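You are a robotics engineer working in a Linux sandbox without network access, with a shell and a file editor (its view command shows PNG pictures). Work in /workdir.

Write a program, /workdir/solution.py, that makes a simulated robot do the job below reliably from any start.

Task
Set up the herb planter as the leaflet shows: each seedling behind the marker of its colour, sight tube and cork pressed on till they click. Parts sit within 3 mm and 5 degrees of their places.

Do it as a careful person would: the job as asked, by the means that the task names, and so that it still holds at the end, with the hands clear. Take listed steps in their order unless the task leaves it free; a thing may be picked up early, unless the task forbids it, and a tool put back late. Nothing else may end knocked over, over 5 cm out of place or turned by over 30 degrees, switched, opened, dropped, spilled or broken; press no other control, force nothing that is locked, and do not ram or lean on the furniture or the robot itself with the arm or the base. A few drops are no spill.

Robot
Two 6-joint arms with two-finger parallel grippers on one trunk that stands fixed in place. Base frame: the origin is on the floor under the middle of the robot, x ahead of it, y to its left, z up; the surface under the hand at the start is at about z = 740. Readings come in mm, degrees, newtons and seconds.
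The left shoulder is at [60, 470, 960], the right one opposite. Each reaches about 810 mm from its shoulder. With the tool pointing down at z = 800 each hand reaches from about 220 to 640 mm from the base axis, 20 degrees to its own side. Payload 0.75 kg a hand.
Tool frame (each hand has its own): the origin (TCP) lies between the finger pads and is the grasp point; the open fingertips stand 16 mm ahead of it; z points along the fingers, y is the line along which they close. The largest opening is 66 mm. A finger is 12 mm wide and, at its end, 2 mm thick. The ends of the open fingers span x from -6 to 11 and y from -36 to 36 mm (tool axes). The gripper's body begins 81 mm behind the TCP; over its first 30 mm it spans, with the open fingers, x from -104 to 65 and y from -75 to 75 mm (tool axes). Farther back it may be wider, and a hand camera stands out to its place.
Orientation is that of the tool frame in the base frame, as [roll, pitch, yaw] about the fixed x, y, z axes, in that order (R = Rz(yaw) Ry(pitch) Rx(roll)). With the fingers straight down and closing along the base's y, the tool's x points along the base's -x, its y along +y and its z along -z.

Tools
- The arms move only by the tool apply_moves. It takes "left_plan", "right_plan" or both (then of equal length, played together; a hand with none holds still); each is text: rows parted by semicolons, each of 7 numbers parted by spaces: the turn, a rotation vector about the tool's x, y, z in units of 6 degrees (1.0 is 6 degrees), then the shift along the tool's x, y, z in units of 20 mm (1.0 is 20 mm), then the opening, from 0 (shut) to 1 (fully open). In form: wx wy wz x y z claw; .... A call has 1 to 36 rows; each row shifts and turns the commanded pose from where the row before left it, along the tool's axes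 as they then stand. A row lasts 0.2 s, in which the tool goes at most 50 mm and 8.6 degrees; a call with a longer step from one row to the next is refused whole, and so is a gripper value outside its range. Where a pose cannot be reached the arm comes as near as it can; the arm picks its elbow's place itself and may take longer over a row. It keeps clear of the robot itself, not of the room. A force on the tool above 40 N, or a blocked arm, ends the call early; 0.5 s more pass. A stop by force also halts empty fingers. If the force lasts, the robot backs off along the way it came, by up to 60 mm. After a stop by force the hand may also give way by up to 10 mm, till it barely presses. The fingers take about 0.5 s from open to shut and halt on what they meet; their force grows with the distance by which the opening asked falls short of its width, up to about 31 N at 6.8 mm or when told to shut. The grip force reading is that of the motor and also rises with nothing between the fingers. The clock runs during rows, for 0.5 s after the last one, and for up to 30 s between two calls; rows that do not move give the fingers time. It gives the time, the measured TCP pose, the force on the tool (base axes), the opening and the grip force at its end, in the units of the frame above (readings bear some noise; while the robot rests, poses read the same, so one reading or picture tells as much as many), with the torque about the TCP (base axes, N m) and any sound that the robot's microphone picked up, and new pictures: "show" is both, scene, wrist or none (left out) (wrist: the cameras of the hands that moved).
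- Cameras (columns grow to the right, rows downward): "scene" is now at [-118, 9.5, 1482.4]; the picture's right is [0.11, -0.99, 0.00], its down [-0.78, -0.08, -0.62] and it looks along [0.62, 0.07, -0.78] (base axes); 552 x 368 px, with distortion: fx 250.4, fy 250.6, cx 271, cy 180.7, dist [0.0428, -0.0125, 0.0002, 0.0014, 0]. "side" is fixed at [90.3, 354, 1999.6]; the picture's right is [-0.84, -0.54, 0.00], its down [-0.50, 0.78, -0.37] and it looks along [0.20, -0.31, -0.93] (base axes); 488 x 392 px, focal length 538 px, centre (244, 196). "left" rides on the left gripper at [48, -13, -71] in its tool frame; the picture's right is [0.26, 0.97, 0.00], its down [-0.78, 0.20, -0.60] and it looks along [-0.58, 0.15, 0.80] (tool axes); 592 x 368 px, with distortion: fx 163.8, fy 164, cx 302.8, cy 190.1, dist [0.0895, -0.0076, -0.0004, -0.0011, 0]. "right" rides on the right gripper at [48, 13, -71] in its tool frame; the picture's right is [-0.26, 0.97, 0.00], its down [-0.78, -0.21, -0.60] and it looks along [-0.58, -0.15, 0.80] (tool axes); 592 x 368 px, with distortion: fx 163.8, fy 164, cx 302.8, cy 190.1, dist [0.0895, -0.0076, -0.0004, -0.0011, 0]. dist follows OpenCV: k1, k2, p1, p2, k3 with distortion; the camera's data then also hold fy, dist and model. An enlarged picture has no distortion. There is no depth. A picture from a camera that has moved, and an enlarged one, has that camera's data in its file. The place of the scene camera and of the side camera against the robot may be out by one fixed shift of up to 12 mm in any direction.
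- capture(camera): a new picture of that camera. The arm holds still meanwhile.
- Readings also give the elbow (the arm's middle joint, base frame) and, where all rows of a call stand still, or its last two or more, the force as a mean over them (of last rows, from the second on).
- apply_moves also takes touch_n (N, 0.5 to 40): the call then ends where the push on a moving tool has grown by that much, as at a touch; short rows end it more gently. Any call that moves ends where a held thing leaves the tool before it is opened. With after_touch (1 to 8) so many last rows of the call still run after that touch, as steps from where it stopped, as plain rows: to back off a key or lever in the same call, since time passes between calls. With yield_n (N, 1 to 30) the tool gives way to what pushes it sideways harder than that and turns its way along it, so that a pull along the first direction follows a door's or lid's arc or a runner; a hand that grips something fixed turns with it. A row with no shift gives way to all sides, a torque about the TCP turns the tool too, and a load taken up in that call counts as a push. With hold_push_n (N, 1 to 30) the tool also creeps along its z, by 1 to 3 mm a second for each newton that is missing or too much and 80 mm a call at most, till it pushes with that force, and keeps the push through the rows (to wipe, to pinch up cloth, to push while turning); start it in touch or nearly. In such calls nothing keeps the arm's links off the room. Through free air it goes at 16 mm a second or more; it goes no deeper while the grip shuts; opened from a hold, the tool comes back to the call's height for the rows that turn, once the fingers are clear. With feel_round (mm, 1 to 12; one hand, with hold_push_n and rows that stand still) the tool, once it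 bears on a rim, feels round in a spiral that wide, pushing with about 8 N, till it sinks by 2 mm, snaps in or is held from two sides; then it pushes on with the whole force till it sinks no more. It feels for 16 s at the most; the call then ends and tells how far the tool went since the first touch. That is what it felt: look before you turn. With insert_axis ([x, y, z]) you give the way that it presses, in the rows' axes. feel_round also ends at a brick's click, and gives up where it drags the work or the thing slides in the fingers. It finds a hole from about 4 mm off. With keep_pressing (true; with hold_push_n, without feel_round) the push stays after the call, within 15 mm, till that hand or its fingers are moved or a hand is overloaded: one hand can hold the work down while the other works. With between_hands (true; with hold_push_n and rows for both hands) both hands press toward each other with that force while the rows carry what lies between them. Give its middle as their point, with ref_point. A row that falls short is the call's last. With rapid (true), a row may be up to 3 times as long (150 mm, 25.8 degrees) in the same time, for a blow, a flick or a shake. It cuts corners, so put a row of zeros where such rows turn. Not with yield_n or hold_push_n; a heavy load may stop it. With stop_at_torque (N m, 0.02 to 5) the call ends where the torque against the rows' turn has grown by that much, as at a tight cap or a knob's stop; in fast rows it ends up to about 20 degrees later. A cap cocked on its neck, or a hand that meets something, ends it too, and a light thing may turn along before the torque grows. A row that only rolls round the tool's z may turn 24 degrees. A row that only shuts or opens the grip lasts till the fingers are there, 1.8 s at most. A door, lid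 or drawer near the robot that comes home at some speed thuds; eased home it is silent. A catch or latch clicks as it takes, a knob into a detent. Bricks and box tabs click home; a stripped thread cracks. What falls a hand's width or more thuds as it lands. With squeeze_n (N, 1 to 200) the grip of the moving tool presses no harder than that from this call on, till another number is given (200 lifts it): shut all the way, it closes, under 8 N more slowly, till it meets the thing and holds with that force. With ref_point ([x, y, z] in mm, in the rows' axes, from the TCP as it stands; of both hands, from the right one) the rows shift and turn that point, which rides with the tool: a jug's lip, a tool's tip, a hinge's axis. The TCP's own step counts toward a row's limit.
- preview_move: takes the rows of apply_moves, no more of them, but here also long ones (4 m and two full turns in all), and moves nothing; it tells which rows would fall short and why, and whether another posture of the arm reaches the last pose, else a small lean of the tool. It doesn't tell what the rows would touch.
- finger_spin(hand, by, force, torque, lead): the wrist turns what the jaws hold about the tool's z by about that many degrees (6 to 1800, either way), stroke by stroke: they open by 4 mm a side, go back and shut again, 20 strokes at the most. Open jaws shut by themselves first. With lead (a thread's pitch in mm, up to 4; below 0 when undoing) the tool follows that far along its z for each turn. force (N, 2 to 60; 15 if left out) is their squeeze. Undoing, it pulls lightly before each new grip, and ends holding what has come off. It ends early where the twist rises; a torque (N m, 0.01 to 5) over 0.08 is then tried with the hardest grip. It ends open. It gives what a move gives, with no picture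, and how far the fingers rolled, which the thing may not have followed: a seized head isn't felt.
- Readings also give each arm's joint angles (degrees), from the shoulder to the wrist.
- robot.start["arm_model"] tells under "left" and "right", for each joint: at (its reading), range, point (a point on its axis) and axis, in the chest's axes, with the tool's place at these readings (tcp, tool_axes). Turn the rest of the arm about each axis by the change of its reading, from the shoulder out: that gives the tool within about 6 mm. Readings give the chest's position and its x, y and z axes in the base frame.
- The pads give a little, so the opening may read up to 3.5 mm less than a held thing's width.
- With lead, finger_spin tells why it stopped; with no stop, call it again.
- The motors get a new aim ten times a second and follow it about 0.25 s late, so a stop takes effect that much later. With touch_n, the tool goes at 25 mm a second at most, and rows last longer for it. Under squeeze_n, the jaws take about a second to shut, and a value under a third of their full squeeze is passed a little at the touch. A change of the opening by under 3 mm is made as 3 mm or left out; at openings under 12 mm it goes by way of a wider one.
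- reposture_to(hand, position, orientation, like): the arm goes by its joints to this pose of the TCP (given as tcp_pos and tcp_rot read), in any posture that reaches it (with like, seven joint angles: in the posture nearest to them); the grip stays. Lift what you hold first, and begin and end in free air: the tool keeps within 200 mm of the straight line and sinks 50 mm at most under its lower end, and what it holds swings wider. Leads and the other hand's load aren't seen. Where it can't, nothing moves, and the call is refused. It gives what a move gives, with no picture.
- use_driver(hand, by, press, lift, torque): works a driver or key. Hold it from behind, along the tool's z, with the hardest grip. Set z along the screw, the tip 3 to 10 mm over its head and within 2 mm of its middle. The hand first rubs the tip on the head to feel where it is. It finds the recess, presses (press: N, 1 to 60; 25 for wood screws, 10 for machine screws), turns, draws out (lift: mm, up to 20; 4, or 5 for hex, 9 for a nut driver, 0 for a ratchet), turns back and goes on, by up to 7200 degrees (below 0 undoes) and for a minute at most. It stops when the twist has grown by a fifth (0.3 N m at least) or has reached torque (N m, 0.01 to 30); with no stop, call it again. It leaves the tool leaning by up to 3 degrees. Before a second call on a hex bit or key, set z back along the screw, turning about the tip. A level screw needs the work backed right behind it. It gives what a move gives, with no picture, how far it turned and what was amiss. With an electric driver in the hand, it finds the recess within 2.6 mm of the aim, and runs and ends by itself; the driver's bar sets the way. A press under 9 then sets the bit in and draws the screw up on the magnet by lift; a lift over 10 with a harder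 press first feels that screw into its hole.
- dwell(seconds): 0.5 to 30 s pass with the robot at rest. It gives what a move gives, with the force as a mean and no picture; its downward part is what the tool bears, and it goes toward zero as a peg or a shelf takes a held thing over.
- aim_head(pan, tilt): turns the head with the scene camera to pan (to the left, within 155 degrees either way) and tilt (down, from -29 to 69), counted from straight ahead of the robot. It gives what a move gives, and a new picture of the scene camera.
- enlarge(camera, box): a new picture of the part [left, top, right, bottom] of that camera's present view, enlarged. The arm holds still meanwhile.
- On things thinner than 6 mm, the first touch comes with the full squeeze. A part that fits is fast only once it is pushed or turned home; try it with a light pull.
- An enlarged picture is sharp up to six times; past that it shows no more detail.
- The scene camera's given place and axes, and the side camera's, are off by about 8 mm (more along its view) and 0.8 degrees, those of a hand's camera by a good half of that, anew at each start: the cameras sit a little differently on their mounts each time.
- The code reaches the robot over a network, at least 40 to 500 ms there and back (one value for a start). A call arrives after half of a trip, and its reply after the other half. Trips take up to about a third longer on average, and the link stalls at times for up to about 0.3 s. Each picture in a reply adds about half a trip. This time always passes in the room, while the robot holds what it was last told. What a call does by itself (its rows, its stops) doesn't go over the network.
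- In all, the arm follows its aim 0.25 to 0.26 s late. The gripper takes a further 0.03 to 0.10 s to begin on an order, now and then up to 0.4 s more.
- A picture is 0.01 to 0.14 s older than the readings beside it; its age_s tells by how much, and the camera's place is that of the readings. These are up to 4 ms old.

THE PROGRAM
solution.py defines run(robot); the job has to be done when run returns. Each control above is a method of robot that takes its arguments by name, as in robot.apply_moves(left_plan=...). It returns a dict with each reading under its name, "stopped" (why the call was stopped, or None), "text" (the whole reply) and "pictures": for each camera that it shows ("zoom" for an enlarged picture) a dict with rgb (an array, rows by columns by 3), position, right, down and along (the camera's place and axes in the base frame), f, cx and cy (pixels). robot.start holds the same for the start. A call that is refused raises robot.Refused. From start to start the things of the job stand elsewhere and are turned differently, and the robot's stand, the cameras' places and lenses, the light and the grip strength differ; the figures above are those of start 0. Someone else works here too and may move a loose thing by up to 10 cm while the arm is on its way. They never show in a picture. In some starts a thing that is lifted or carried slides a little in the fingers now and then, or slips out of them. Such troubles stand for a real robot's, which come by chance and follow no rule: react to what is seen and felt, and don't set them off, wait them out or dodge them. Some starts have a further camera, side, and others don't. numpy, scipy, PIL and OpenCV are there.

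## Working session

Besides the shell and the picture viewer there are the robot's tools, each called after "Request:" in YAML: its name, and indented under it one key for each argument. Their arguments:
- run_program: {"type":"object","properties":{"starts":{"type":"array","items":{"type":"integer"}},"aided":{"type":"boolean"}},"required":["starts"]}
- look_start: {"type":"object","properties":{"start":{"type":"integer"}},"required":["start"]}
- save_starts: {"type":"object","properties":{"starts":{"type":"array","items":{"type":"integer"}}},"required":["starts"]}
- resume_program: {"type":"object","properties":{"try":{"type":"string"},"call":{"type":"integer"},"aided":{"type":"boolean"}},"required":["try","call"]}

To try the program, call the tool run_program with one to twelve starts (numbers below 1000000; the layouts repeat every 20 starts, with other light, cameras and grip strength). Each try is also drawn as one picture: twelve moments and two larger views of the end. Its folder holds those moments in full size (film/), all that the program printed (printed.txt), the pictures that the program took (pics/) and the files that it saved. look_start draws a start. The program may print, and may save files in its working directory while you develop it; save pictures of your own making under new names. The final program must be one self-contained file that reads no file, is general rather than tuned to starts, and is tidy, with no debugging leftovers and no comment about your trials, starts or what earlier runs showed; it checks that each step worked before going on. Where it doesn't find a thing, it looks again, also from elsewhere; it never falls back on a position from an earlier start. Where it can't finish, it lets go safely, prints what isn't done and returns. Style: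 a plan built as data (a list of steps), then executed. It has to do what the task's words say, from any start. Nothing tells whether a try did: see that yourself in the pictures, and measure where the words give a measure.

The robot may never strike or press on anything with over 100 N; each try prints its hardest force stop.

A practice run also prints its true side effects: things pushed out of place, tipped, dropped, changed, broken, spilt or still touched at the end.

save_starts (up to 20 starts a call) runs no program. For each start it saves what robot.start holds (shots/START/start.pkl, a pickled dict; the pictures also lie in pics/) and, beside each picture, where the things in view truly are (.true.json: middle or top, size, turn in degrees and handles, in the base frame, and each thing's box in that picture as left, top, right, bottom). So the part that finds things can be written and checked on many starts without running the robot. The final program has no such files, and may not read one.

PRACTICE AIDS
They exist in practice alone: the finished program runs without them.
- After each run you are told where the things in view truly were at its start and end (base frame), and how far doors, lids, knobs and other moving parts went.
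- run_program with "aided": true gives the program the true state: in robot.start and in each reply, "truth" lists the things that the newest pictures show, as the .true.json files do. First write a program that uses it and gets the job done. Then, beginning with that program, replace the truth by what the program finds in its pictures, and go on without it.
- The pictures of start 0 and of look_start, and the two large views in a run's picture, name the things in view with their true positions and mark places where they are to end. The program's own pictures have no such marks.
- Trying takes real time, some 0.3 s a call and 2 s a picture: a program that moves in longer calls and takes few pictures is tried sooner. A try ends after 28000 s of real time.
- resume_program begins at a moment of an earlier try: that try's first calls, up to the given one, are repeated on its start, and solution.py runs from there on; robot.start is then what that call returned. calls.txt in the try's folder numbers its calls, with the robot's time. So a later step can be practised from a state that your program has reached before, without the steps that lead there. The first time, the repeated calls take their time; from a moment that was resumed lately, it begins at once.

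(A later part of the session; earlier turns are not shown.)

View /workdir/runs/054_start619/film.png

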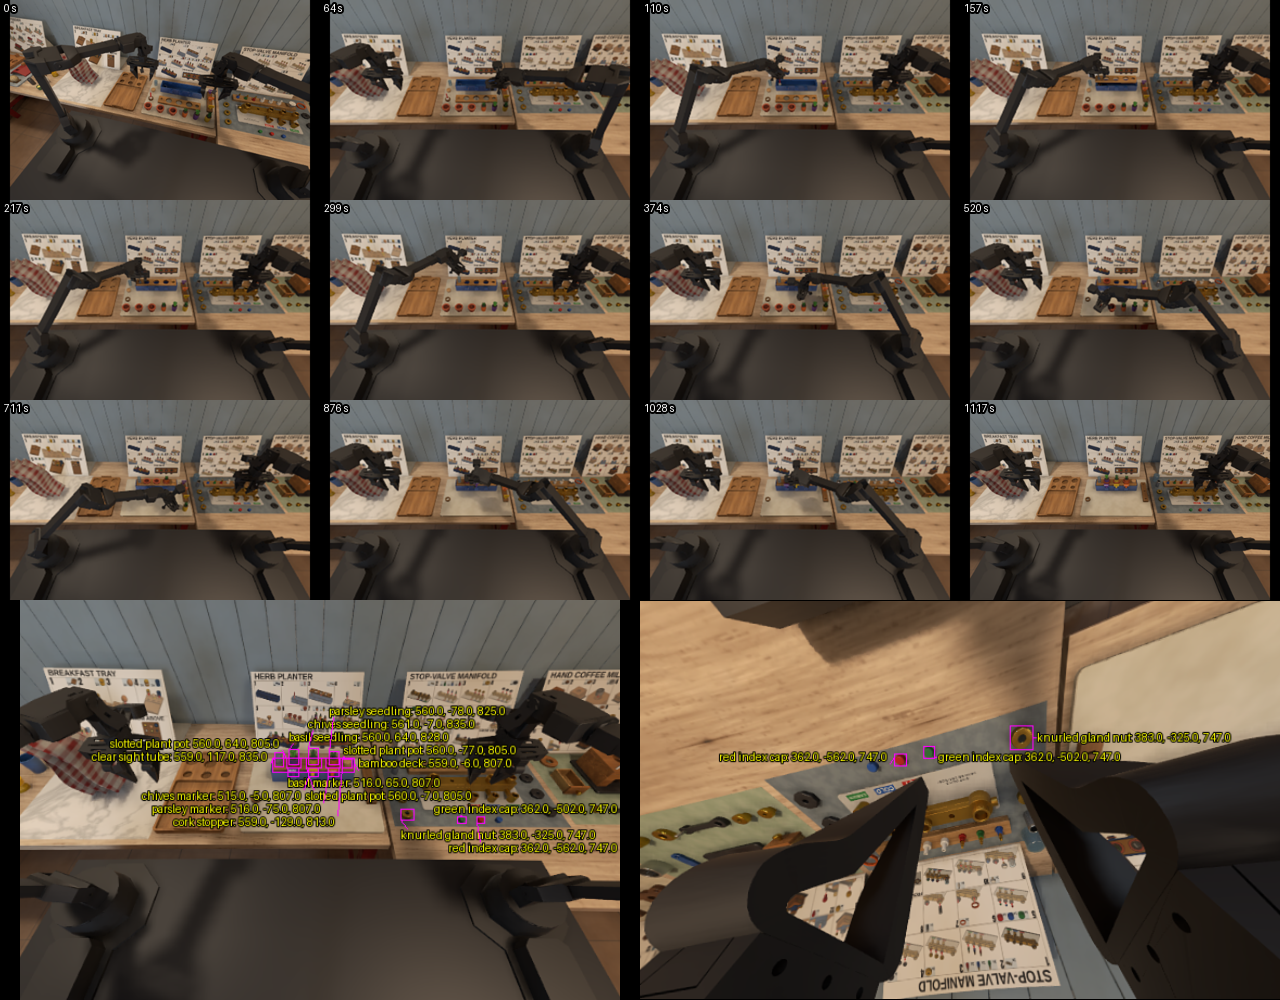

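```bash
cd /workdir && cat src/60_job.py
```

```text
# ---------------------------------------------------------------------------------- the job

IN_HAND = np.array([1.5, 0.5, 1.5, 1.0, 3.0, 2.0])
LOOSE = np.array([3, 3, 0, 0, 0, 2.0])
TUMBLED = np.array([0, 0, 1.5, 3, 3, 3])
SEARCHES = ((1, (4, 2)), (1, (8, 4, 2)), (3, (24, 10, 4, 2)))
DITHER = np.array([(0, 0), (0, 0), (1, 0), (-1, 0), (0, 1), (0, -1), (2, 0), (-2, 0), (1, 1),
                   (-1, -1), (1, -1), (-1, 1), (2, 1), (-2, -1), (2, -1), (-2, 1)]) * (0.9, 0.7)
CROSSWISE = ((-40, 50), (-20, -50))
VIEWPOINTS = (((-170, 220, 170), 10, 20), ((-150, 130, 160), -10, 40), ((-70, 60, 150), -25, 60))
ELSEWHERE = np.array([(0, 0, 0), (-30, 0, 15), (0, 30, 15), (-30, -30, 30)])
PASSES, TRIES, MOVES = 3, 9, 40


class Job:
    """Carries out the plan, step by step, and checks each step with the cameras."""

    def __init__(self, robot):
        self.robot, self.bench = robot, Bench(robot)
        self.hands = [Hand(robot, side) for side in ('left', 'right')]
        self.doubted, self.offsets = set(), {hand: cycle(ELSEWHERE) for hand in self.hands}

    def park(self, hand):
        if hand.parked:
            return
        if self.bench.board.pose is None:
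            hand.move(hand.home, 35)
        else:
            hand.follow(sum(way_to(self.bench, hand, hand.home), []))
        hand.parked = True

    def travel(self, hand, goal):
        """Takes the hand over the kit to goal, with the other one out of the way."""
        for other in self.hands:
            if other is not hand:
                self.park(other)
        hand.follow(sum(way_to(self.bench, hand, goal), []))

    def survey(self):
        for hand in self.hands:
            self.park(hand)
        self.bench.survey([hand.part for hand in self.hands])

    def calibrate(self, hand):
        """Finds the hand's camera on its mount, and by that camera the hand on the map.

        Each new attempt looks from other places.
        """
        trough, side = self.bench.trough, np.sign(hand.chain.shoulder[1])
        offset = next(self.offsets[hand])
        shots = [(hand.view_in(self.robot.start), self.robot.start[f'{hand.side}_finger_gap'])]
        for place, heading, opening in VIEWPOINTS:
            hand.opening = opening
            goal = pose(carry(trough.pose, (place + offset) * (1, side, 1)),
                        tool_axes(heading * side, 25))
            self.travel(hand, within_reach(hand, goal))
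            shots.append((hand.picture(), hand.gap))
        view = shots[-1][0]
        view.mount, sharpness = find_mount(hand.given_mount, shots)
        places = np.vstack([lattice(raised(trough.pose, rise), (70, 70), 5)
                            for rise in (-24, -12, 0, 12, 24)])
        attitudes = yaws(yaw_of(trough.pose), 12, 3)
        found = scan(view, hand.pose, trough.kind.shape, attitudes, places, 5)
        bodies = [part.body() for part in self.bench.known()] + [finger_masks(hand.gap)]
        fit = max((Fit(trough.pose @ inverse(seen) @ hand.pose, (8, 8, 8, 3, 3, 3), bodies).run(
            [view], (30, 10, 5, 3)) for seen in distinct(found, 3)), key=lambda fit: fit.support)
        if fit.support < FOUND or sharpness < 0.3:
            raise Trouble(f'the {hand.side} camera does not find the kit')
        hand.mount, hand.calibrated = view.mount, True
        hand.gauge.learn(hand.angles, fit.bearer, fit.doubt)

    def look(self, hand, focus=None, spots=(), slack=None):
        """Finds by its camera where the hand, the part in it and the focus part are.

        The picture is enlarged round each of the spots. With slack, the focus part has to show.
        """
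        bench, view, best = self.bench, hand.picture(), (-np.inf,)
        spread = 1.5 * hand.gauge.spread(hand.angles) + (1, 1, 1, 0.3, 0.3, 0.3)
        for width, reaches in SEARCHES:
            bodies = bench.bodies({} if slack is None else {focus: np.multiply(slack, width)})
            needed = {} if slack is None else {focus: bodies[focus]}
            if hand.part:
                bodies[hand.part] = needed[hand.part] = Body(
                    hand.part.kind.shape, hand.hold, IN_HAND * width, True,
                    pivot=carry(inverse(hand.hold), PAD))
            fit = Fit(hand.pose, spread * width, [*bodies.values(), finger_masks(hand.gap)])
            fit.run([view], reaches)
            supports = [fit.support] + [body.support for body in needed.values() if body.seen > 12]
            strain = (fit.way_back() / fit.slacks * width)[
                [0] + [1 + fit.loose.index(body) for body in needed.values()]]
            score = sum(supports) - 0.02 * np.log1p((strain ** 2).sum(axis=1)).sum()
            best = max(best, (score, fit, bodies, needed, min(supports)), key=FIRST)
            if best[-1] > (SURE if reaches[0] < 7 else FOUND):
                break
        _, fit, bodies, needed, _ = best
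        fit.run([view] + [enlarged(self.robot, hand.side, view, fit.bearer,
                                   spot + box_corners([-24] * 3, [24] * 3)) for spot in spots],
                (2, 2))
        for part, body in needed.items():
            if not body.shows():
                raise Trouble(f'the {hand.side} camera does not show the {part.name} where it was')
        if fit.support < SHOWN:
            raise Trouble(f'the {hand.side} camera does not show the kit where it was')
        hand.gauge.learn(hand.angles, fit.bearer, fit.doubt)
        change = hand.pose @ inverse(fit.bearer)
        for part in bench.known(bench.board) if focus else ():
            if bench.stack(part)[0] is bench.stack(focus)[0] and bodies[part].shows():
                frame = bodies[part].pose
                bench.shift(part, pose((*carry(change, frame[:3, 3])[:2], frame[2, 3]),
                                       frame[:3, :3]))
        if hand.part:
            hand.hold = bodies[hand.part].pose
        return bodies

    def doubt(self, part):
        """Calls for a new survey because of a part, once in a step."""
        if part not in self.doubted:
            self.doubted.add(part)
            raise Trouble(f'the {part.name} seems to have been moved')

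    def arrive(self, hand, goal, *sight):
        """Takes the hand to goal and looks, also whether a loose part is gone from its place."""
        self.travel(hand, goal)
        bodies = self.look(hand, *sight)
        for part, body in bodies.items():
            if body.seen > 60 and body.support < 0.15 and not part.step and not body.rides \
                    and norm(body.before(hand.pose @ hand.mount)[:3, 3]) > 120:
                self.doubt(part)
        return bodies

    def peer(self, hand, spot, half, offsets):
        """Enlarged views of the area round a spot, from the hand at each of the offsets over it.

        Returns what the map needs for a search: the views, their bearer, its masks and the area.
        """
        area, views, frames = pose((*spot[:2], self.bench.board.pose[2, 3])), [], []
        hand.opening = hand.WIDEST
        for offset in offsets:
            self.arrive(hand, within_reach(hand, area @ pose((*offset, 160), tool_axes(0, 10))))
            view = enlarged(self.robot, hand.side, hand.picture(), hand.pose,
                            spot + box_corners((-half, -half, 0), (half, half, 0)))
            frames.append(hand.pose)
            view.drift = inverse(frames[0]) @ hand.pose @ view.drift
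            views.append(view)
        return views, frames[0], [finger_masks(hand.gap)], (area, (half, half))

    def scout(self, part):
        """Searches with the hands' cameras for a part that the head misses, from where it was."""
        bench, board, examined = self.bench, self.bench.board.pose, []
        last = (board if part.last is None else part.last)[:3, 3]
        tiles = sorted(lattice(board, (150, 240), (150, 160)), key=lambda tile: norm(tile - last))
        for tile in (np.r_[last[:2], board[2, 3]], *tiles):
            hand = self.hands[int(tile[1] < 0)]
            (view,), *rest = self.peer(hand, tile, 100, [(-40, 0)])
            for spot in bench.clues(part, view, *rest):
                if all(norm(spot - other) > 20 for other in examined):
                    examined.append(spot)
                    part.pose = bench.examine(part, *self.peer(hand, spot, 45, CROSSWISE))
                    if part.pose is not None:
                        return
        raise Trouble(f'no {part.name} is in sight')

    def grasp(self, part, grip):
        """Lowers the open fingers round the part and shuts them."""
        hand, rise = grip.hand, rise_over(part, part.pose @ grip.tool)
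        askew = tumbled(part.pose)
        slack = LOOSE + TUMBLED * askew

        def goal():
            return part.pose @ grip.tool

        hand.opening = grip.opening
        body = self.arrive(hand, raised(goal(), rise + HOVER), part, (), slack)[part]
        if not askew and not body.shows(SHOWN):
            self.doubt(part)
        hand.follow(hand.line(hand.angles, raised(goal(), rise), 6))
        hand.move(hand.hover(goal(), PAD, 7), 6)
        self.look(hand, part, [carry(goal(), PAD)], slack / 2)
        for _ in range(4):
            hand.line_up(goal(), PAD)
            hand.sink(PAD, carry(goal(), PAD)[2] + 2 * askew, 3 * askew)
            miss = norm(carry(hand.pose, PAD) - carry(goal(), PAD))
            if miss < 2.5 + 1.5 * askew:
                break
        if askew:
            hand.relax()
        elif miss > 4:
            raise Trouble(f'the fingers do not get round the {part.name}')
        hand.set_fingers(0, squeeze_n=part.kind.squeeze)

    def fetch(self, part, grip):
        """Grips the part and lifts it clear, with a wiggle where it binds in a socket."""
        hand = grip.hand
        self.grasp(part, grip)
        if not max(grip.width - 6, 2) < hand.gap < grip.width + 4:
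            hand.set_fingers(grip.opening)
            raise Trouble(f'the grip on the {part.name} has missed')
        hand.part, hand.hold, hand.held_gap = part, inverse(hand.pose) @ part.pose, hand.gap
        hand.heard = ''
        part.lose(part.pose)
        self.look(hand, spots=[carry(hand.pose, PAD)])
        rise = lift_for(self.bench, hand)
        hand.move(raised(part.last, 2) @ inverse(hand.hold), 5, free=False)
        for yaw in (0, 2, -2, 4, -4):
            goal = raised(part.last @ upright((0, 0, 0), yaw), rise)
            hand.move(goal @ inverse(hand.hold), 5, free=False)
            if (hand.pose @ hand.hold)[2, 3] > goal[2, 3] - 13:
                return
        self.let_go(hand)
        raise Trouble(f'the {part.name} is stuck')

    def dislodge(self, part):
        """Pinches a part that lies awkwardly, lets it down in the open and looks how it lies."""
        grip, frame = way_out(self.bench, self.hands, part)
        hand = grip.hand
        self.grasp(part, grip)
        hand.part, hand.hold, hand.held_gap = part, inverse(grip.tool), min(hand.gap, 5)
        part.lose(part.pose)
        hand.move(raised(hand.pose, LIFT), 5, free=False)
        self.travel(hand, raised(frame @ grip.tool, LIFT))
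        hand.move(frame @ grip.tool, 5, free=False)
        self.let_go(hand)
        part.lose(part.pose)
        self.survey()

    def put(self, hand, step, spin):
        """Brings the held part to its place, taps it into each opening, and lets go of it there."""
        part, bench, base = hand.part, self.bench, self.bench.placed(step.base)
        side = np.sign(step.end * inverse(hand.hold)[1, 3])
        end = pose((0, side * step.end, 0))

        def goal(height, aside=(0, 0), slant=0):
            return bench.seat(step) @ end @ pose((*aside, height), turn([-side * slant, 0, 0])) \
                @ inverse(end) @ spin @ inverse(hand.hold)

        def tip():
            return (hand.hold @ end)[:3, 3]

        def heights():
            ends = carry(hand.pose @ hand.hold, [end[:3, 3], -end[:3, 3]])
            return ends[:, 2] - (bench.seat(step) @ spin)[2, 3]

        def sights():
            return carry(base.pose, step.sights or [step.at + step.clear * UP])

        def look():
            self.look(hand, base, sights())

        def enters(height, depth, slant, aside):
            aside = (spin @ inverse(hand.hold))[:2, :2] @ aside - (0, side * slant / 2)
            hand.move(hand.hover(goal(height, aside, slant), tip(), 6), 5)
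            look()
            hand.line_up(goal(height, aside, slant), tip())
            if hand.sink(tip(), bench.seat(step)[2, 3] + height, depth):
                look()
            return heights()[0] < height - depth + 1.5

        def seats(shove):
            aside = (0, side * shove)
            if step.end:
                hand.move(goal(3, aside, step.gates[-1][2]), 4, free=False)
            hand.move(goal(-2, aside), 4, free=False)
            look()
            if heights().max() > 1.5 + 1.5 * step.clicks:
                hand.push(goal(heights().mean()), hand.hold[:3, 3], 5)
                look()
            return heights().max() < 3.5 + 1.5 * step.clicks

        self.arrive(hand, goal(step.clear + HOVER), base, sights(),
                    None if base is bench.board else STANDING)
        if not (all(any(enters(*gate, aside) for aside in DITHER) for gate in step.gates)
                and any(seats(shove) for shove in (3, 6, 0))):
            raise Trouble(f'the {part.name} does not go into its place')
        self.let_go(hand)
        self.check(hand, part, step, spin)

    def let_go(self, hand):
        part = hand.part
        hand.relax()
        part.pose, hand.part = hand.pose @ hand.hold, None
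        hand.set_fingers(hand.gap + SPARE)
        hand.move(raised(hand.pose, rise_over(part, hand.pose)), 5)

    def check(self, hand, part, step, spin):
        """Looks at a part that was let go, and notes the step as done if it sits in its place."""
        seat = self.bench.seat(step)

        def settled():
            off = inverse(seat) @ part.pose @ inverse(spin)
            return seat @ upright(off[:3, 3] * (1, 1, 0), yaw_of(off)) @ spin

        part.pose = seat @ spin if step.gates else settled()
        self.look(hand, part, [carry(part.pose, part.kind.low * UP)], (2, 2, 1.5, 0.7, 0.7, 1))
        off, part.pose = step_between(seat @ spin, part.pose), settled()
        if off[2] > 2.5 + 3 * step.clicks or step.gates and norm(off[:2]) > 4:
            raise Trouble(f'the {part.name} does not sit in its place')
        part.step, part.clicked = step if step in PLAN else None, 'snap' in hand.heard

    def press(self, part):
        """Presses a part home with the shut fingertips, harder and harder till it clicks."""
        table = stances(self.bench, part, part.pose, touches_on(part.kind, self.hands), HOVER)
        grip = min(table, key=lambda grip: grip.cost + table[grip][0])
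        hand, spin = grip.hand, table[grip][1]

        def goal():
            return part.pose @ spin @ grip.tool

        hand.opening, hand.heard = 0, ''
        self.arrive(hand, raised(goal(), 2 * HOVER), part, (), STANDING)
        hand.move(hand.hover(goal(), TIP, 8), 5)
        hand.line_up(goal(), TIP)
        hand.sink(TIP, carry(goal(), TIP)[2] + 1)
        for force in (8, 13, 18, 23, 28, 32):
            hand.push(goal(), TIP, force)
            part.clicked = 'snap' in hand.heard
            if part.clicked:
                break
        hand.relax()
        hand.move(raised(hand.pose, 2 * HOVER), 5)
        if not part.clicked:
            raise Trouble(f'the {part.name} has not clicked')

    def done(self, step):
        part = self.bench.placed(step.name)
        return part is not None and (part.clicked or not step.clicks)

    def advance(self, step):
        """Makes the next move toward a step: a search, a grip, a carry or a press."""
        held = [hand.part for hand in self.hands if hand.part]
        for hand in self.hands:
            if not hand.calibrated:
                return self.calibrate(hand)
        for part in self.bench.parts:
            if part.pose is None and not held:
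                return self.scout(part)
        if self.bench.placed(step.name):
            return self.press(self.bench.placed(step.name))
        seat = self.bench.seat(step)[:3, 3]
        free = [part for part in self.bench.known() if part.name == step.kind and not part.step]
        part = held[0] if held else max(free, key=lambda part: (
            norm(part.pose[:3, 3] - seat) < 30 or lean_of(part.pose) > 5, part.pose[1, 3]))
        route = next_carry(self.bench, self.hands, part, step)
        if not route and held:
            raise Trouble(f'no hand can bring the {part.name} to its place')
        if not route:
            return self.dislodge(part)
        grip, spin, place, last_spin = route
        if held:
            return self.put(grip.hand, place, last_spin)
        part.pose = part.pose @ spin
        return self.fetch(part, grip)

    def recover(self):
        """Opens fingers that have lost their hold, draws the hands up and maps the bench anew."""
        for hand in self.hands:
            if hand.part and not hand.holds:
                hand.part.lose(hand.pose @ hand.hold)
                hand.part = None
            if not hand.part and hand.opening == 0:
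                hand.set_fingers(hand.gap + SPARE)
            if hand.calibrated and not hand.parked:
                hand.move(within_reach(hand, raised(hand.pose, LIFT + HOVER)), 5)
        self.survey()

    def put_back(self):
        """Sets a part that is still held down where it was taken from."""
        for hand in self.hands:
            if hand.holds:
                goal = hand.part.last @ inverse(hand.hold)
                self.travel(hand, raised(goal, LIFT + HOVER))
                hand.move(raised(goal, 5), 5, free=False)
                hand.sink(hand.hold[:3, 3], hand.part.last[2, 3])
                self.let_go(hand)

    @staticmethod
    def succeeds(action, *args):
        """Runs an action. Tells whether it went through, and prints the trouble if not."""
        try:
            action(*args)
        except Exception as trouble:
            print(f'{type(trouble).__name__}: {trouble}')
            return False
        return True

    def carry_out(self, step):
        """Works at a step till it is done, and sets out anew after each trouble."""
        troubles, mapped = 0, self.bench.board.pose is not None
        self.doubted.clear()
        for _ in range(MOVES):
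            workable = self.bench.placed(step.base) and not self.done(step)
            if troubles == TRIES or mapped and not workable:
                break
            mapped = self.succeeds(self.advance, step) if mapped else self.succeeds(self.recover)
            troubles += not mapped
        return self.done(step)

    def finish(self):
        """Empties and parks the hands. Returns the steps that a last survey shows to be open."""
        for _ in range(3):
            emptied = self.succeeds(self.put_back)
            if self.succeeds(self.recover) and emptied:
                break
        return [step for step in PLAN if not self.done(step)]


def run(robot):
    job = Job(robot)
    for _ in range(PASSES):
        for step in PLAN:
            if not job.carry_out(step):
                break
        undone = job.finish()
        if not undone:
            print('The planter is set up.')
            return
    print('Not done:', ', '.join(step.name for step in undone))
```

```bash
cd /workdir && cat src/25_kit.py && cat src/50_hand.py
```

```text
# ---------------------------------------------------------------------------------- the kit

TABLE = 740.0
BOARD = np.array([170.0, 235.0, 12.0])
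PITCH = 70.0
WELL, FILLER, POCKET = (0.0, 123.3), (0.0, -123.3), -44.6
HERBS = {'basil': ('purple', 77), 'chives': ('yellow', 90), 'parsley': ('orange', 70)}


def board_shape():
    """The potting board, with the rack for the markers and the stand for the float."""
    xs, ys, rack = (-BOARD[0], BOARD[0]), (-BOARD[1], BOARD[1]), ((-60, 120), (-223, -187.3))
    shape = Shape().box('board', xs, ys, (-BOARD[2], 0)).frame(xs, ys, 0, 12)
    shape.box('walnut', *rack, (0, 16)).frame(*rack, 16, 4).frame(*rack, 0, 4)
    return shape.lathe('walnut', [(17.8, 0), (17.8, 12.3), (11.3, 12.3), (11.3, 0)], (0, 1, 2),
                       at=(-40, 200))


def trough_shape():
    shape = Shape().box('blue', (-31, 31), (-146, 146), (0, 4))
    for sign in (1, -1):
        shape.box('blue', (sign * 30.7, sign * 36.8), (-150, 150), (0, 51))
        shape.box('blue', (-35, 35), (sign * 146.3, sign * 152.3), (0, 51))
        shape.box('blue', (sign * 26.5, sign * 30.7), (-146.3, 146.3), (0, 44))
        shape.box('blue', (-31, 31), (sign * 141.3, sign * 146.3), (0, 44))
    for height in (0, 51):
        shape.frame((-36.8, 36.8), (-152.3, 152.3), height, 8)
    shape.frame((-30.7, 30.7), (-146.3, 146.3), 51).frame((-26.5, 26.5), (-141.3, 141.3), 44)
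    shape.lathe('blue', [(14.7, 4), (14.7, 30.3), (11.8, 30.3), (11.8, 4)], (1, 2), at=WELL)
    rims = [((-50.9, -36.8), 11.8, 22), ((-50.9, -36.8), 11.8, 46), ((-47.5, -41.7), 7, 46),
            ((-47.5, -41.7), 7, 22)]
    for y in (PITCH, 0, -PITCH):
        corners = np.array([[(xs[end], y + sign * half, z) for xs, half, z in rims]
                            for end, sign in ((0, -1), (0, 1), (1, 1), (1, -1), (0, -1))])
        for start, end, shown in zip(corners, corners[1:], ((0, 1, 2), (1, 2), (2,), (1, 2))):
            shape.hull('blue', [*start, *end])
            for rim in shown:
                shape.line(start[rim], end[rim])
    return shape


def deck_shape():
    holes = [(0, y, 21.6) for y in (PITCH, 0, -PITCH)] + [(*FILLER, 11.75)]
    shape = Shape().box('bamboo', (-30, 30), (-145, 145), (0, 15), holes)
    for height in (0, 15):
        shape.frame((-30, 30), (-145, 145), height, 4)
    for x, y, radius in holes:
        shape.lathe('bamboo', [(radius, 0), (radius, 15)], (0, 1), at=(x, y))
    return shape.lathe('bamboo', [(8.4, 15), (8.4, 21), (7.5, 23), (5.6, 23), (5.6, 0)], (1, 3),
                       at=WELL)


def float_shape():
    shape = Shape().lathe('white', [(0, 0), (10, 0), (10, 17), (3.8, 20)], (2,), (1,))
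    return shape.lathe('red', [(3.8, 20), (3.8, 63), (2.5, 65.3), (0, 66)], (0,), (0,))


def tube_shape():
    shape = Shape().lathe('glass', [(12.85, 0.4), (12.85, 43.8), (11, 45), (0, 45)], (0, 1), (0,))
    for stuff, height in (('ink', 12.1), ('blue', 34.1)):
        shape.lathe(stuff, [(12.95, height), (12.95, height + 1.2)], (0, 1))
    return shape


def cork_shape():
    return Shape().lathe('cork', [(0, 0), (10.7, 0.3), (11.7, 11.8), (16, 11.8), (16, 24),
                                  (15, 25.5), (0, 26)], (1, 3, 5), (1, 3))


def pot_shape():
    return Shape().lathe('clay', [(0, 0), (18.2, 0.3), (21, 26.3), (26, 26.3), (26, 38),
                                  (17.2, 37.6), (15, 4), (0, 4)], (1, 3, 4, 5), (1, 3))


def seedling_shape(colour, height):
    shape = Shape().lathe(colour, [(0, 0), (14.3, 0.5), (16.1, 20), (16.8, 49), (15.3, 50)],
                          (1, 4), (1, 2))
    shape.lathe('soil', [(15.3, 50), (0, 50)])
    return shape.lathe('unknown', [(6, 50), (16, 65), (16, height), (0, height)])


def marker_shape(colour):
    half, shape = [(4.5, 0), (6, 3), (6, 30), (18, 32), (18, 54)], Shape()
    for piece in (half[:3], half[2:]):
        shape.hull(colour, [(x, sign * y, z)
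                            for x in (-2, 2) for sign in (1, -1) for y, z in piece])
    outline = half + [(-y, z) for y, z in half[::-1]] + half[:1]
    for x, (start, end) in product((-2, 2), zip(outline, outline[1:])):
        shape.line((x, *start), (x, *end))
    return shape


@dataclass(eq=False)
class Kind:
    """A sort of part and how to hold it.

    The fingertips reach down to the height low, and lean by tilt at the most. Each of the holds is
    (y, width): where along the part they close and how wide it is there. A part that is not round
    may be gripped awry by the headings. falls are the pitches at which it may lie when it has been
    dropped. floor is the half size and the height of a face on which other parts may land. sockets
    are places on the board that keep it upright. Each of the props is (place, pitches, favour): a
    way in which it may come to rest on the trough, and how much that counts in a search.
    """
    shape: Shape
    colour: str
    low: float = 0.0
    holds: tuple = ()
    squeeze: float = 200.0
    tilt: int = 45
    round: bool = False
    headings: tuple = (0,)
    falls: tuple = ()
    floor: tuple = None
    sockets: tuple = ()
    props: tuple = ()

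    @property
    def stands(self):
        return self.round or not self.sockets


KINDS = {
    'trough': Kind(trough_shape(), 'blue', floor=(30, 146, 4)),
    'board': Kind(board_shape(), 'board', floor=(*BOARD[:2], 0)),
    'deck': Kind(deck_shape(), 'bamboo', 7.2,
                 ((PITCH / 2, 28), (-PITCH / 2, 28), (118, 54), (-118, 54)),
                 tilt=30, floor=(30, 145, 15),
                 props=(((-10, 0, 52), (-8, 0, 8), 0.1), ((-75, 0, 0), range(-90, -19, 14), -0.1))),
    'pot': Kind(pot_shape(), 'clay', 28.2, ((0, 52),), 14, round=True, falls=(73, 180)),
    **{f'{herb} seedling': Kind(seedling_shape(colour, height), colour, 37.2, ((0, 33),), 14,
                                round=True, falls=(87,))
       for herb, (colour, height) in HERBS.items()},
    **{f'{herb} marker': Kind(marker_shape(colour), colour, 35, ((0, 36),), tilt=70,
                              headings=(-10, -5, 0, 5, 10), falls=(90,),
                              sockets=((-40, -205), (30, -205), (100, -205)))
       for herb, (colour, _) in HERBS.items()},
    'float': Kind(float_shape(), 'red', 49, ((0, 7),), 14, round=True, falls=(90,),
                  sockets=((-40, 200),)),
    'tube': Kind(tube_shape(), 'glass', 21, ((0, 26),), round=True, falls=(90, 180)),
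    'cork': Kind(cork_shape(), 'cork', 15.4, ((0, 32),), round=True, falls=(90, 180)),
}


@dataclass(eq=False)
class Step:
    """One step of the leaflet: a part of this kind goes to the place at, in the frame of base.

    clear is the height over that seat at which the part is free of the base. Each of the gates is
    (height, depth, slant): there the part meets an opening, and it is in once it has sunk by that
    depth. A long part is slanted, so that its end (that far from its middle) goes in first. sights
    are points of the base to look at, where the part hides its place.
    """
    name: str
    kind: str
    base: str
    at: tuple
    clear: float
    gates: tuple = ()
    end: float = 0.0
    sights: tuple = ()
    clicks: bool = False


ROW = (('basil', PITCH), ('chives', 0.0), ('parsley', -PITCH))
PLAN = [
    Step('float', 'float', 'trough', (*WELL, 7), 44, ((23.5, 6, 0),)),
    Step('deck', 'deck', 'trough', (0, 0, 44), 30, ((29, 6, 0), (7, 4.5, 2)), end=145,
         sights=((-40, PITCH, 50), (-40, -PITCH, 50))),
    Step('sight tube', 'tube', 'deck', (*WELL, 16.5), 14, ((6.5, 4, 0),), clicks=True),
    Step('cork', 'cork', 'deck', (*FILLER, 4), 11, ((11, 5, 0),), clicks=True),
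    *[Step(f'{herb} pot', 'pot', 'deck', (0, y, -10.3), 26, ((25.5, 6, 0),)) for herb, y in ROW],
    *[Step(f'{herb} seedling', f'{herb} seedling', f'{herb} pot', (0, 0, 4.5), 34, ((33, 6, 0),))
      for herb, _ in sorted(ROW, key=lambda entry: HERBS[entry[0]][1])],
    *[Step(f'{herb} marker', f'{herb} marker', 'trough', (POCKET, y, 28), 18, ((18, 8, 0),))
      for herb, y in ROW],
]
# ---------------------------------------------------------------------------------- hands

class Gauge:
    """Learns, as a Kalman filter, where the tool truly is for given joint readings.

    The unknowns are an offset of each joint, one of the tool and one of the whole arm.
    """

    def __init__(self, chain):
        self.chain = chain
        self.joints, self.tool, self.base = np.zeros(6), np.eye(4), pose(chain.shoulder)
        self.doubt = np.diag(np.array([3] * 6 + [3, 3, 3, 2, 2, 2, 20, 20, 12, 1, 1, 1.0]) ** 2)

    def _stand(self):
        return self.base @ pose(-self.chain.shoulder)

    def pose(self, angles):
        return self._stand() @ self.chain.links(angles + self.joints)[0] @ self.tool

    def posture(self, goal):
        return self.chain.posture(inverse(self._stand()) @ goal @ inverse(self.tool)) - self.joints

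    def solve(self, goal, angles):
        angles, miss = self.chain.solve(inverse(self._stand()) @ goal @ inverse(self.tool),
                                        angles + self.joints)
        return angles - self.joints, miss

    def arm(self, goal):
        """The line from the shoulder to the wrist with the tool at goal."""
        return carry(goal @ inverse(self.tool), self.chain.wrist) - self.base[:3, 3]

    def _slopes(self, angles):
        tool, slopes = self.chain.slopes(angles + self.joints)
        whole = np.eye(6)
        whole[:3, 3:] = np.radians(np.cross(np.eye(3), tool[:3, 3] - self.chain.shoulder)).T
        return np.hstack([slopes, np.kron(np.eye(2), tool[:3, :3]), whole])

    def spread(self, angles):
        slopes = self._slopes(angles)
        return np.sqrt(np.diag(slopes @ self.doubt @ slopes.T))

    def loosen(self, shift, spin):
        self.doubt[6:12, 6:12] += np.diag([shift ** 2] * 3 + [spin ** 2] * 3)

    def learn(self, angles, seen, doubt):
        slopes, miss = self._slopes(angles), step_between(self.pose(angles), seen)
        gain = self.doubt @ slopes.T @ np.linalg.inv(slopes @ self.doubt @ slopes.T + doubt)
        step = gain @ miss
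        likeliest = nudged(self.pose(angles), slopes @ step)
        self.joints, self.base = self.joints + step[:6], nudged(self.base, step[12:])
        self.tool = self.tool @ inverse(self.pose(angles)) @ likeliest
        self.doubt = self.doubt - gain @ slopes @ self.doubt


class Hand:
    """One arm with its gripper. It is steered by its joints, whose friction is made up for.

    A joint rests at its aim less its sag, give or take its play; strain tells to which side.
    """

    PLAY = np.array([0.14, 0.85, 0.38, 0.1, 0.1, 0.17])
    STIFFNESS = np.radians([43, 265, 227, 10, 45, 10]) * 1000
    SHOULDER = np.eye(6)[1]
    TREMOR = 0.27
    WIDEST = 66.0
    LONGEST = 594.0

    def __init__(self, robot, side):
        self.robot, self.side = robot, side
        self.chain = Chain(robot.start, side)
        self.gauge = Gauge(self.chain)
        self.read(robot.start)
        self.aim, self.opening = self.angles, self.WIDEST
        self.sag, self.sag_doubt = np.zeros(6), 1.0
        self.friction, self.strain = self.PLAY, np.zeros(6)
        self.given_mount = inverse(self.read_pose) @ View(robot.start['pictures'][side]).given
        self.mount, self.gains = self.given_mount, white_balance(robot.start['pictures'][side])
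        self.home = pose((300, 400 * np.sign(self.chain.shoulder[1]), 1020), tool_axes(0, 0))
        self.part, self.hold, self.held_gap = None, None, 0.0
        self.parked, self.calibrated, self.heard = False, False, ''

    def read(self, reply):
        def value(name):
            return reply[f'{self.side}_{name}']

        self.read_pose = pose(value('tcp_pos'), Rotation.from_euler(
            'xyz', value('tcp_rot'), degrees=True).as_matrix())
        self.angles = self.chain.solve(self.read_pose, np.array(value('joint angles'))[JOINTS])[0]
        self.gap = value('finger_gap')

    def view_in(self, reply):
        return View(reply['pictures'][self.side], self.mount, self.gains)

    def picture(self):
        """A view from the hand's camera. The arm creeps, so its joints are read from that too."""
        view = self.view_in(self.robot.capture(camera=self.side))
        self.read_pose = view.given @ inverse(self.given_mount)
        self.angles = self.chain.solve(self.read_pose, self.angles)[0]
        return view

    @property
    def pose(self):
        return self.gauge.pose(self.angles)

    @property
    def holds(self):
        return self.part is not None and self.gap > max(self.held_gap - 4, 1.5)

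    @staticmethod
    def shaken(angles):
        """How far each joint is shaken free of its friction: the wrist and a straight elbow are."""
        return np.array([0, 0, np.clip((80 - angles[2]) / 35, 0, 1), 1, 1, 1])

    def play(self, angles):
        return self.friction * (1 - self.shaken(angles))

    @property
    def mean_angles(self):
        """Where the joints come to rest on average, at the present aim."""
        return self.angles + self.shaken(self.angles) * (self.aim - self.sag - self.angles)

    def command(self, aims, rest=1, **options):
        """Sends the arm through these joint angles, a row each."""
        sent, steps = self.chain.links(self.aim)[0], []
        for angles in aims:
            step = inverse(sent) @ self.chain.links(angles)[0]
            spin, shift = turn_of(step[:3, :3]), step[:3, 3]
            share = 1 / max(1, norm(spin) / 8.4, norm(shift) / 49)
            spin, shift = (share * spin).round(2), (share * shift).round(1)
            sent = sent @ pose(shift, turn(spin))
            steps.append((*spin / 6, *shift / 20))
        rows = '; '.join(' '.join(f'{value:.5f}' for value in (*step, self.opening / self.WIDEST))
                         for step in steps + [np.zeros(6)] * rest)
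        before = self.read_pose
        reply = self.robot.apply_moves(**{f'{self.side}_plan': rows, 'show': 'none'}, **options)
        self.read(reply)
        way = norm(step_between(before, self.read_pose) * (1, 1, 1, 3, 3, 3))
        self.gauge.loosen(0.15 + 0.004 * way, 0.05 + 0.001 * way)
        self.sag_doubt += 0.001 + (0.0015 * way) ** 2
        self.aim = self.angles + self.sag if reply['stopped'] else \
            self.chain.solve(sent, [self.aim, *aims][-1])[0]
        self.heard, self.parked = self.heard + reply['text'], False
        if self.part is not None and not self.holds:
            raise Trouble(f'the {self.part.name} has slipped out of the {self.side} hand')
        if reply['stopped']:
            raise Trouble(reply['stopped'])

    def learn_lag(self, start):
        """Learns the joints' sag and friction from their lag, after a free move from start."""
        lag, play, shaken = self.aim - self.angles, self.play(self.angles), self.shaken(self.angles)
        error = lag - self.strain * play - self.sag
        gain = self.sag_doubt / (self.sag_doubt + self.TREMOR ** 2)
        sliding = (np.abs(self.angles - start) > 0.15) | (error * self.strain > 0)
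        rate = 0.35 * (1 - shaken) * sliding * (np.abs(self.strain) >= 1)
        self.friction = np.clip(self.friction + rate * (1 - gain) * error * self.strain,
                                0.6 * self.PLAY, 1.6 * self.PLAY)
        self.sag = np.clip(self.sag + (shaken * gain + rate * (1 + gain)) * error,
                           lag - 1.3 * play - shaken, lag + 1.3 * play + shaken)
        self.sag_doubt *= 1 - gain

    def follow(self, path, free=True):
        """Moves through a list of joint angles. free tells that it touches nothing at the end."""
        start, aims = self.angles, []
        strain = ((self.aim - start - self.sag) / self.friction).clip(-1.3, 1.3)
        for before, after in zip([start, *path], path):
            strain = np.clip(strain + (after - before) / 0.06, np.minimum(strain, -1),
                             np.maximum(strain, 1))
            if not aims:
                aims.append(before + self.sag + 0.8 * strain * self.play(before))
            aims.append(after + self.sag + strain * self.play(after))
        for first in range(0, len(aims), 34):
            self.command(aims[first:first + 34])
        self.strain = strain.clip(-1, 1)
        if free:
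            self.learn_lag(start)

    def joints_at(self, goal, near):
        angles, miss = self.gauge.solve(goal, near)
        if miss > 1:
            raise Trouble(f'the {self.side} hand cannot reach that far')
        return angles

    def line(self, angles, goal, pace):
        """The joint angles along the straight way from angles to goal, at most pace mm apart."""
        start, path = self.gauge.pose(angles), [angles]
        step = step_between(start, goal)
        for share in np.linspace(0, 1, int(max(norm(step[:3]) / pace, norm(step[3:]) / 5)) + 2)[1:]:
            path.append(self.joints_at(nudged(start, share * step), path[-1]))
        return path[1:]

    def swing(self, angles, goal, pace, bow):
        """The joint angles on a way to goal: each turns evenly, but for a bow toward the robot."""
        end = self.joints_at(goal, self.gauge.posture(goal))
        shares = np.linspace(0, 1, 9)
        frames = [self.gauge.pose(angles + share * (end - angles)) for share in shares]
        steps = np.array([step_between(a, b) for a, b in zip(frames, frames[1:])])
        count = 8 * max(np.linalg.norm(steps[:, :3], axis=1).max() / pace,
                        np.linalg.norm(steps[:, 3:], axis=1).max() / 6)
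        path = []
        for share in np.linspace(0, 1, int(count) + 2)[1:]:
            even = angles + share * (end - angles)
            aside = pose((-bow * np.sin(np.pi * share), 0, 0))
            path.append(self.gauge.solve(aside @ self.gauge.pose(even), even)[0])
        return path

    def move(self, goal, pace=10, free=True):
        self.follow(self.line(self.angles, goal, pace), free)

    def slopes(self, angles, point):
        """How a point that rides with the tool shifts and turns for a degree of each joint."""
        tool, slopes = self.chain.slopes(angles + self.gauge.joints)
        slopes[:3] += np.radians(np.cross(slopes[3:].T, tool[:3, :3] @ point)).T
        return slopes

    def dipped(self, angles, point, height):
        """The angles, with the shoulder alone turned till the riding point is at that height."""
        for _ in range(2):
            rise = height - carry(self.gauge.pose(angles), point)[2]
            angles = angles + np.eye(6)[1] * rise / self.slopes(angles, point)[2, 1]
        return angles

    def hover(self, goal, point, height):
        """The pose that much over goal from which the shoulder alone leads down to it."""
        angles = self.joints_at(goal, self.gauge.posture(goal))
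        return self.gauge.pose(self.dipped(angles, point, carry(goal, point)[2] + height))

    def line_up(self, goal, point):
        """Trims the wrist so that the shoulder alone will lower the riding point to its goal."""
        level, weight = carry(goal, point)[2], 1 / np.array([0.2, 0.2, 0.1, 1, 1, 0.2])
        wrist, trims = np.array([0, 0, 0, 1, 1, 1]), 0
        for _ in range(8):
            start, angles = self.angles, self.dipped(self.mean_angles, point, level)
            miss = step_between(self.gauge.pose(angles) @ pose(point), goal @ pose(point))
            slopes = self.slopes(angles, point) * (wrist + self.SHOULDER)
            change = np.linalg.lstsq(slopes * weight[:, None], miss * weight, 1e-6)[0]
            leans = norm((miss - slopes @ change)[3:5]) > 1.2
            if leans or carry(self.pose, point)[2] < level + 1.5:
                self.move(self.hover(goal, point, 7))
            elif trims > 0 and max(norm(miss[:2]), 2 * abs(miss[5])) < 0.3:
                return
            else:
                eased = self.strain * (1 - self.SHOULDER)
                self.command([self.aim + change * wrist - eased * self.play(start)])
                self.strain, trims = self.strain - eased, trims + 1
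                self.learn_lag(start)

    def sink(self, point, height, depth=0.0):
        """Lowers the riding point by the shoulder, bit by bit, to that depth under height.

        Tells whether it got there. It may meet something at height, and then stops pressing.
        """
        def above():
            return carry(self.pose, point)[2] - height

        angles, aim = self.mean_angles, self.aim.copy()
        target, slack = min(above(), 2 - depth / 4), 8
        for _ in range(10):
            start, target = self.angles, target - min(2.5, above() + depth + 0.5)
            aim[1] = self.dipped(angles, point, height + target)[1] + self.sag[1] + self.friction[1]
            self.ease(aim, self.SHOULDER)
            slack = min(above() - target, 8 if above() > 2 else slack)
            if above() < 0.8 - depth:
                self.learn_lag(start)
                return True
            if above() - target > slack + 4.5:
                break
        return False

    def push(self, goal, point, force):
        """Bears down with the riding point at its goal, by that force as the joints' give tells."""
        angles = self.joints_at(goal, self.angles)
        give = np.degrees(self.slopes(angles, point)[2]) * -force / self.STIFFNESS
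        strain = np.tanh(give / 0.3)
        self.ease(angles + self.sag + give + strain * self.play(angles), strain, 2)

    def relax(self):
        """Takes the strain off the joints, so that the hand stays put when it lets go."""
        self.ease(self.angles + self.sag, np.zeros(6))

    def ease(self, aim, strain, rest=1):
        self.strain = strain
        self.command([self.aim + share * (aim - self.aim) for share in (0.4, 0.7, 1)], rest)

    def set_fingers(self, opening, **options):
        self.opening, self.sag_doubt = min(opening, self.WIDEST), self.sag_doubt + 0.1
        self.command([], 3, **options)
```

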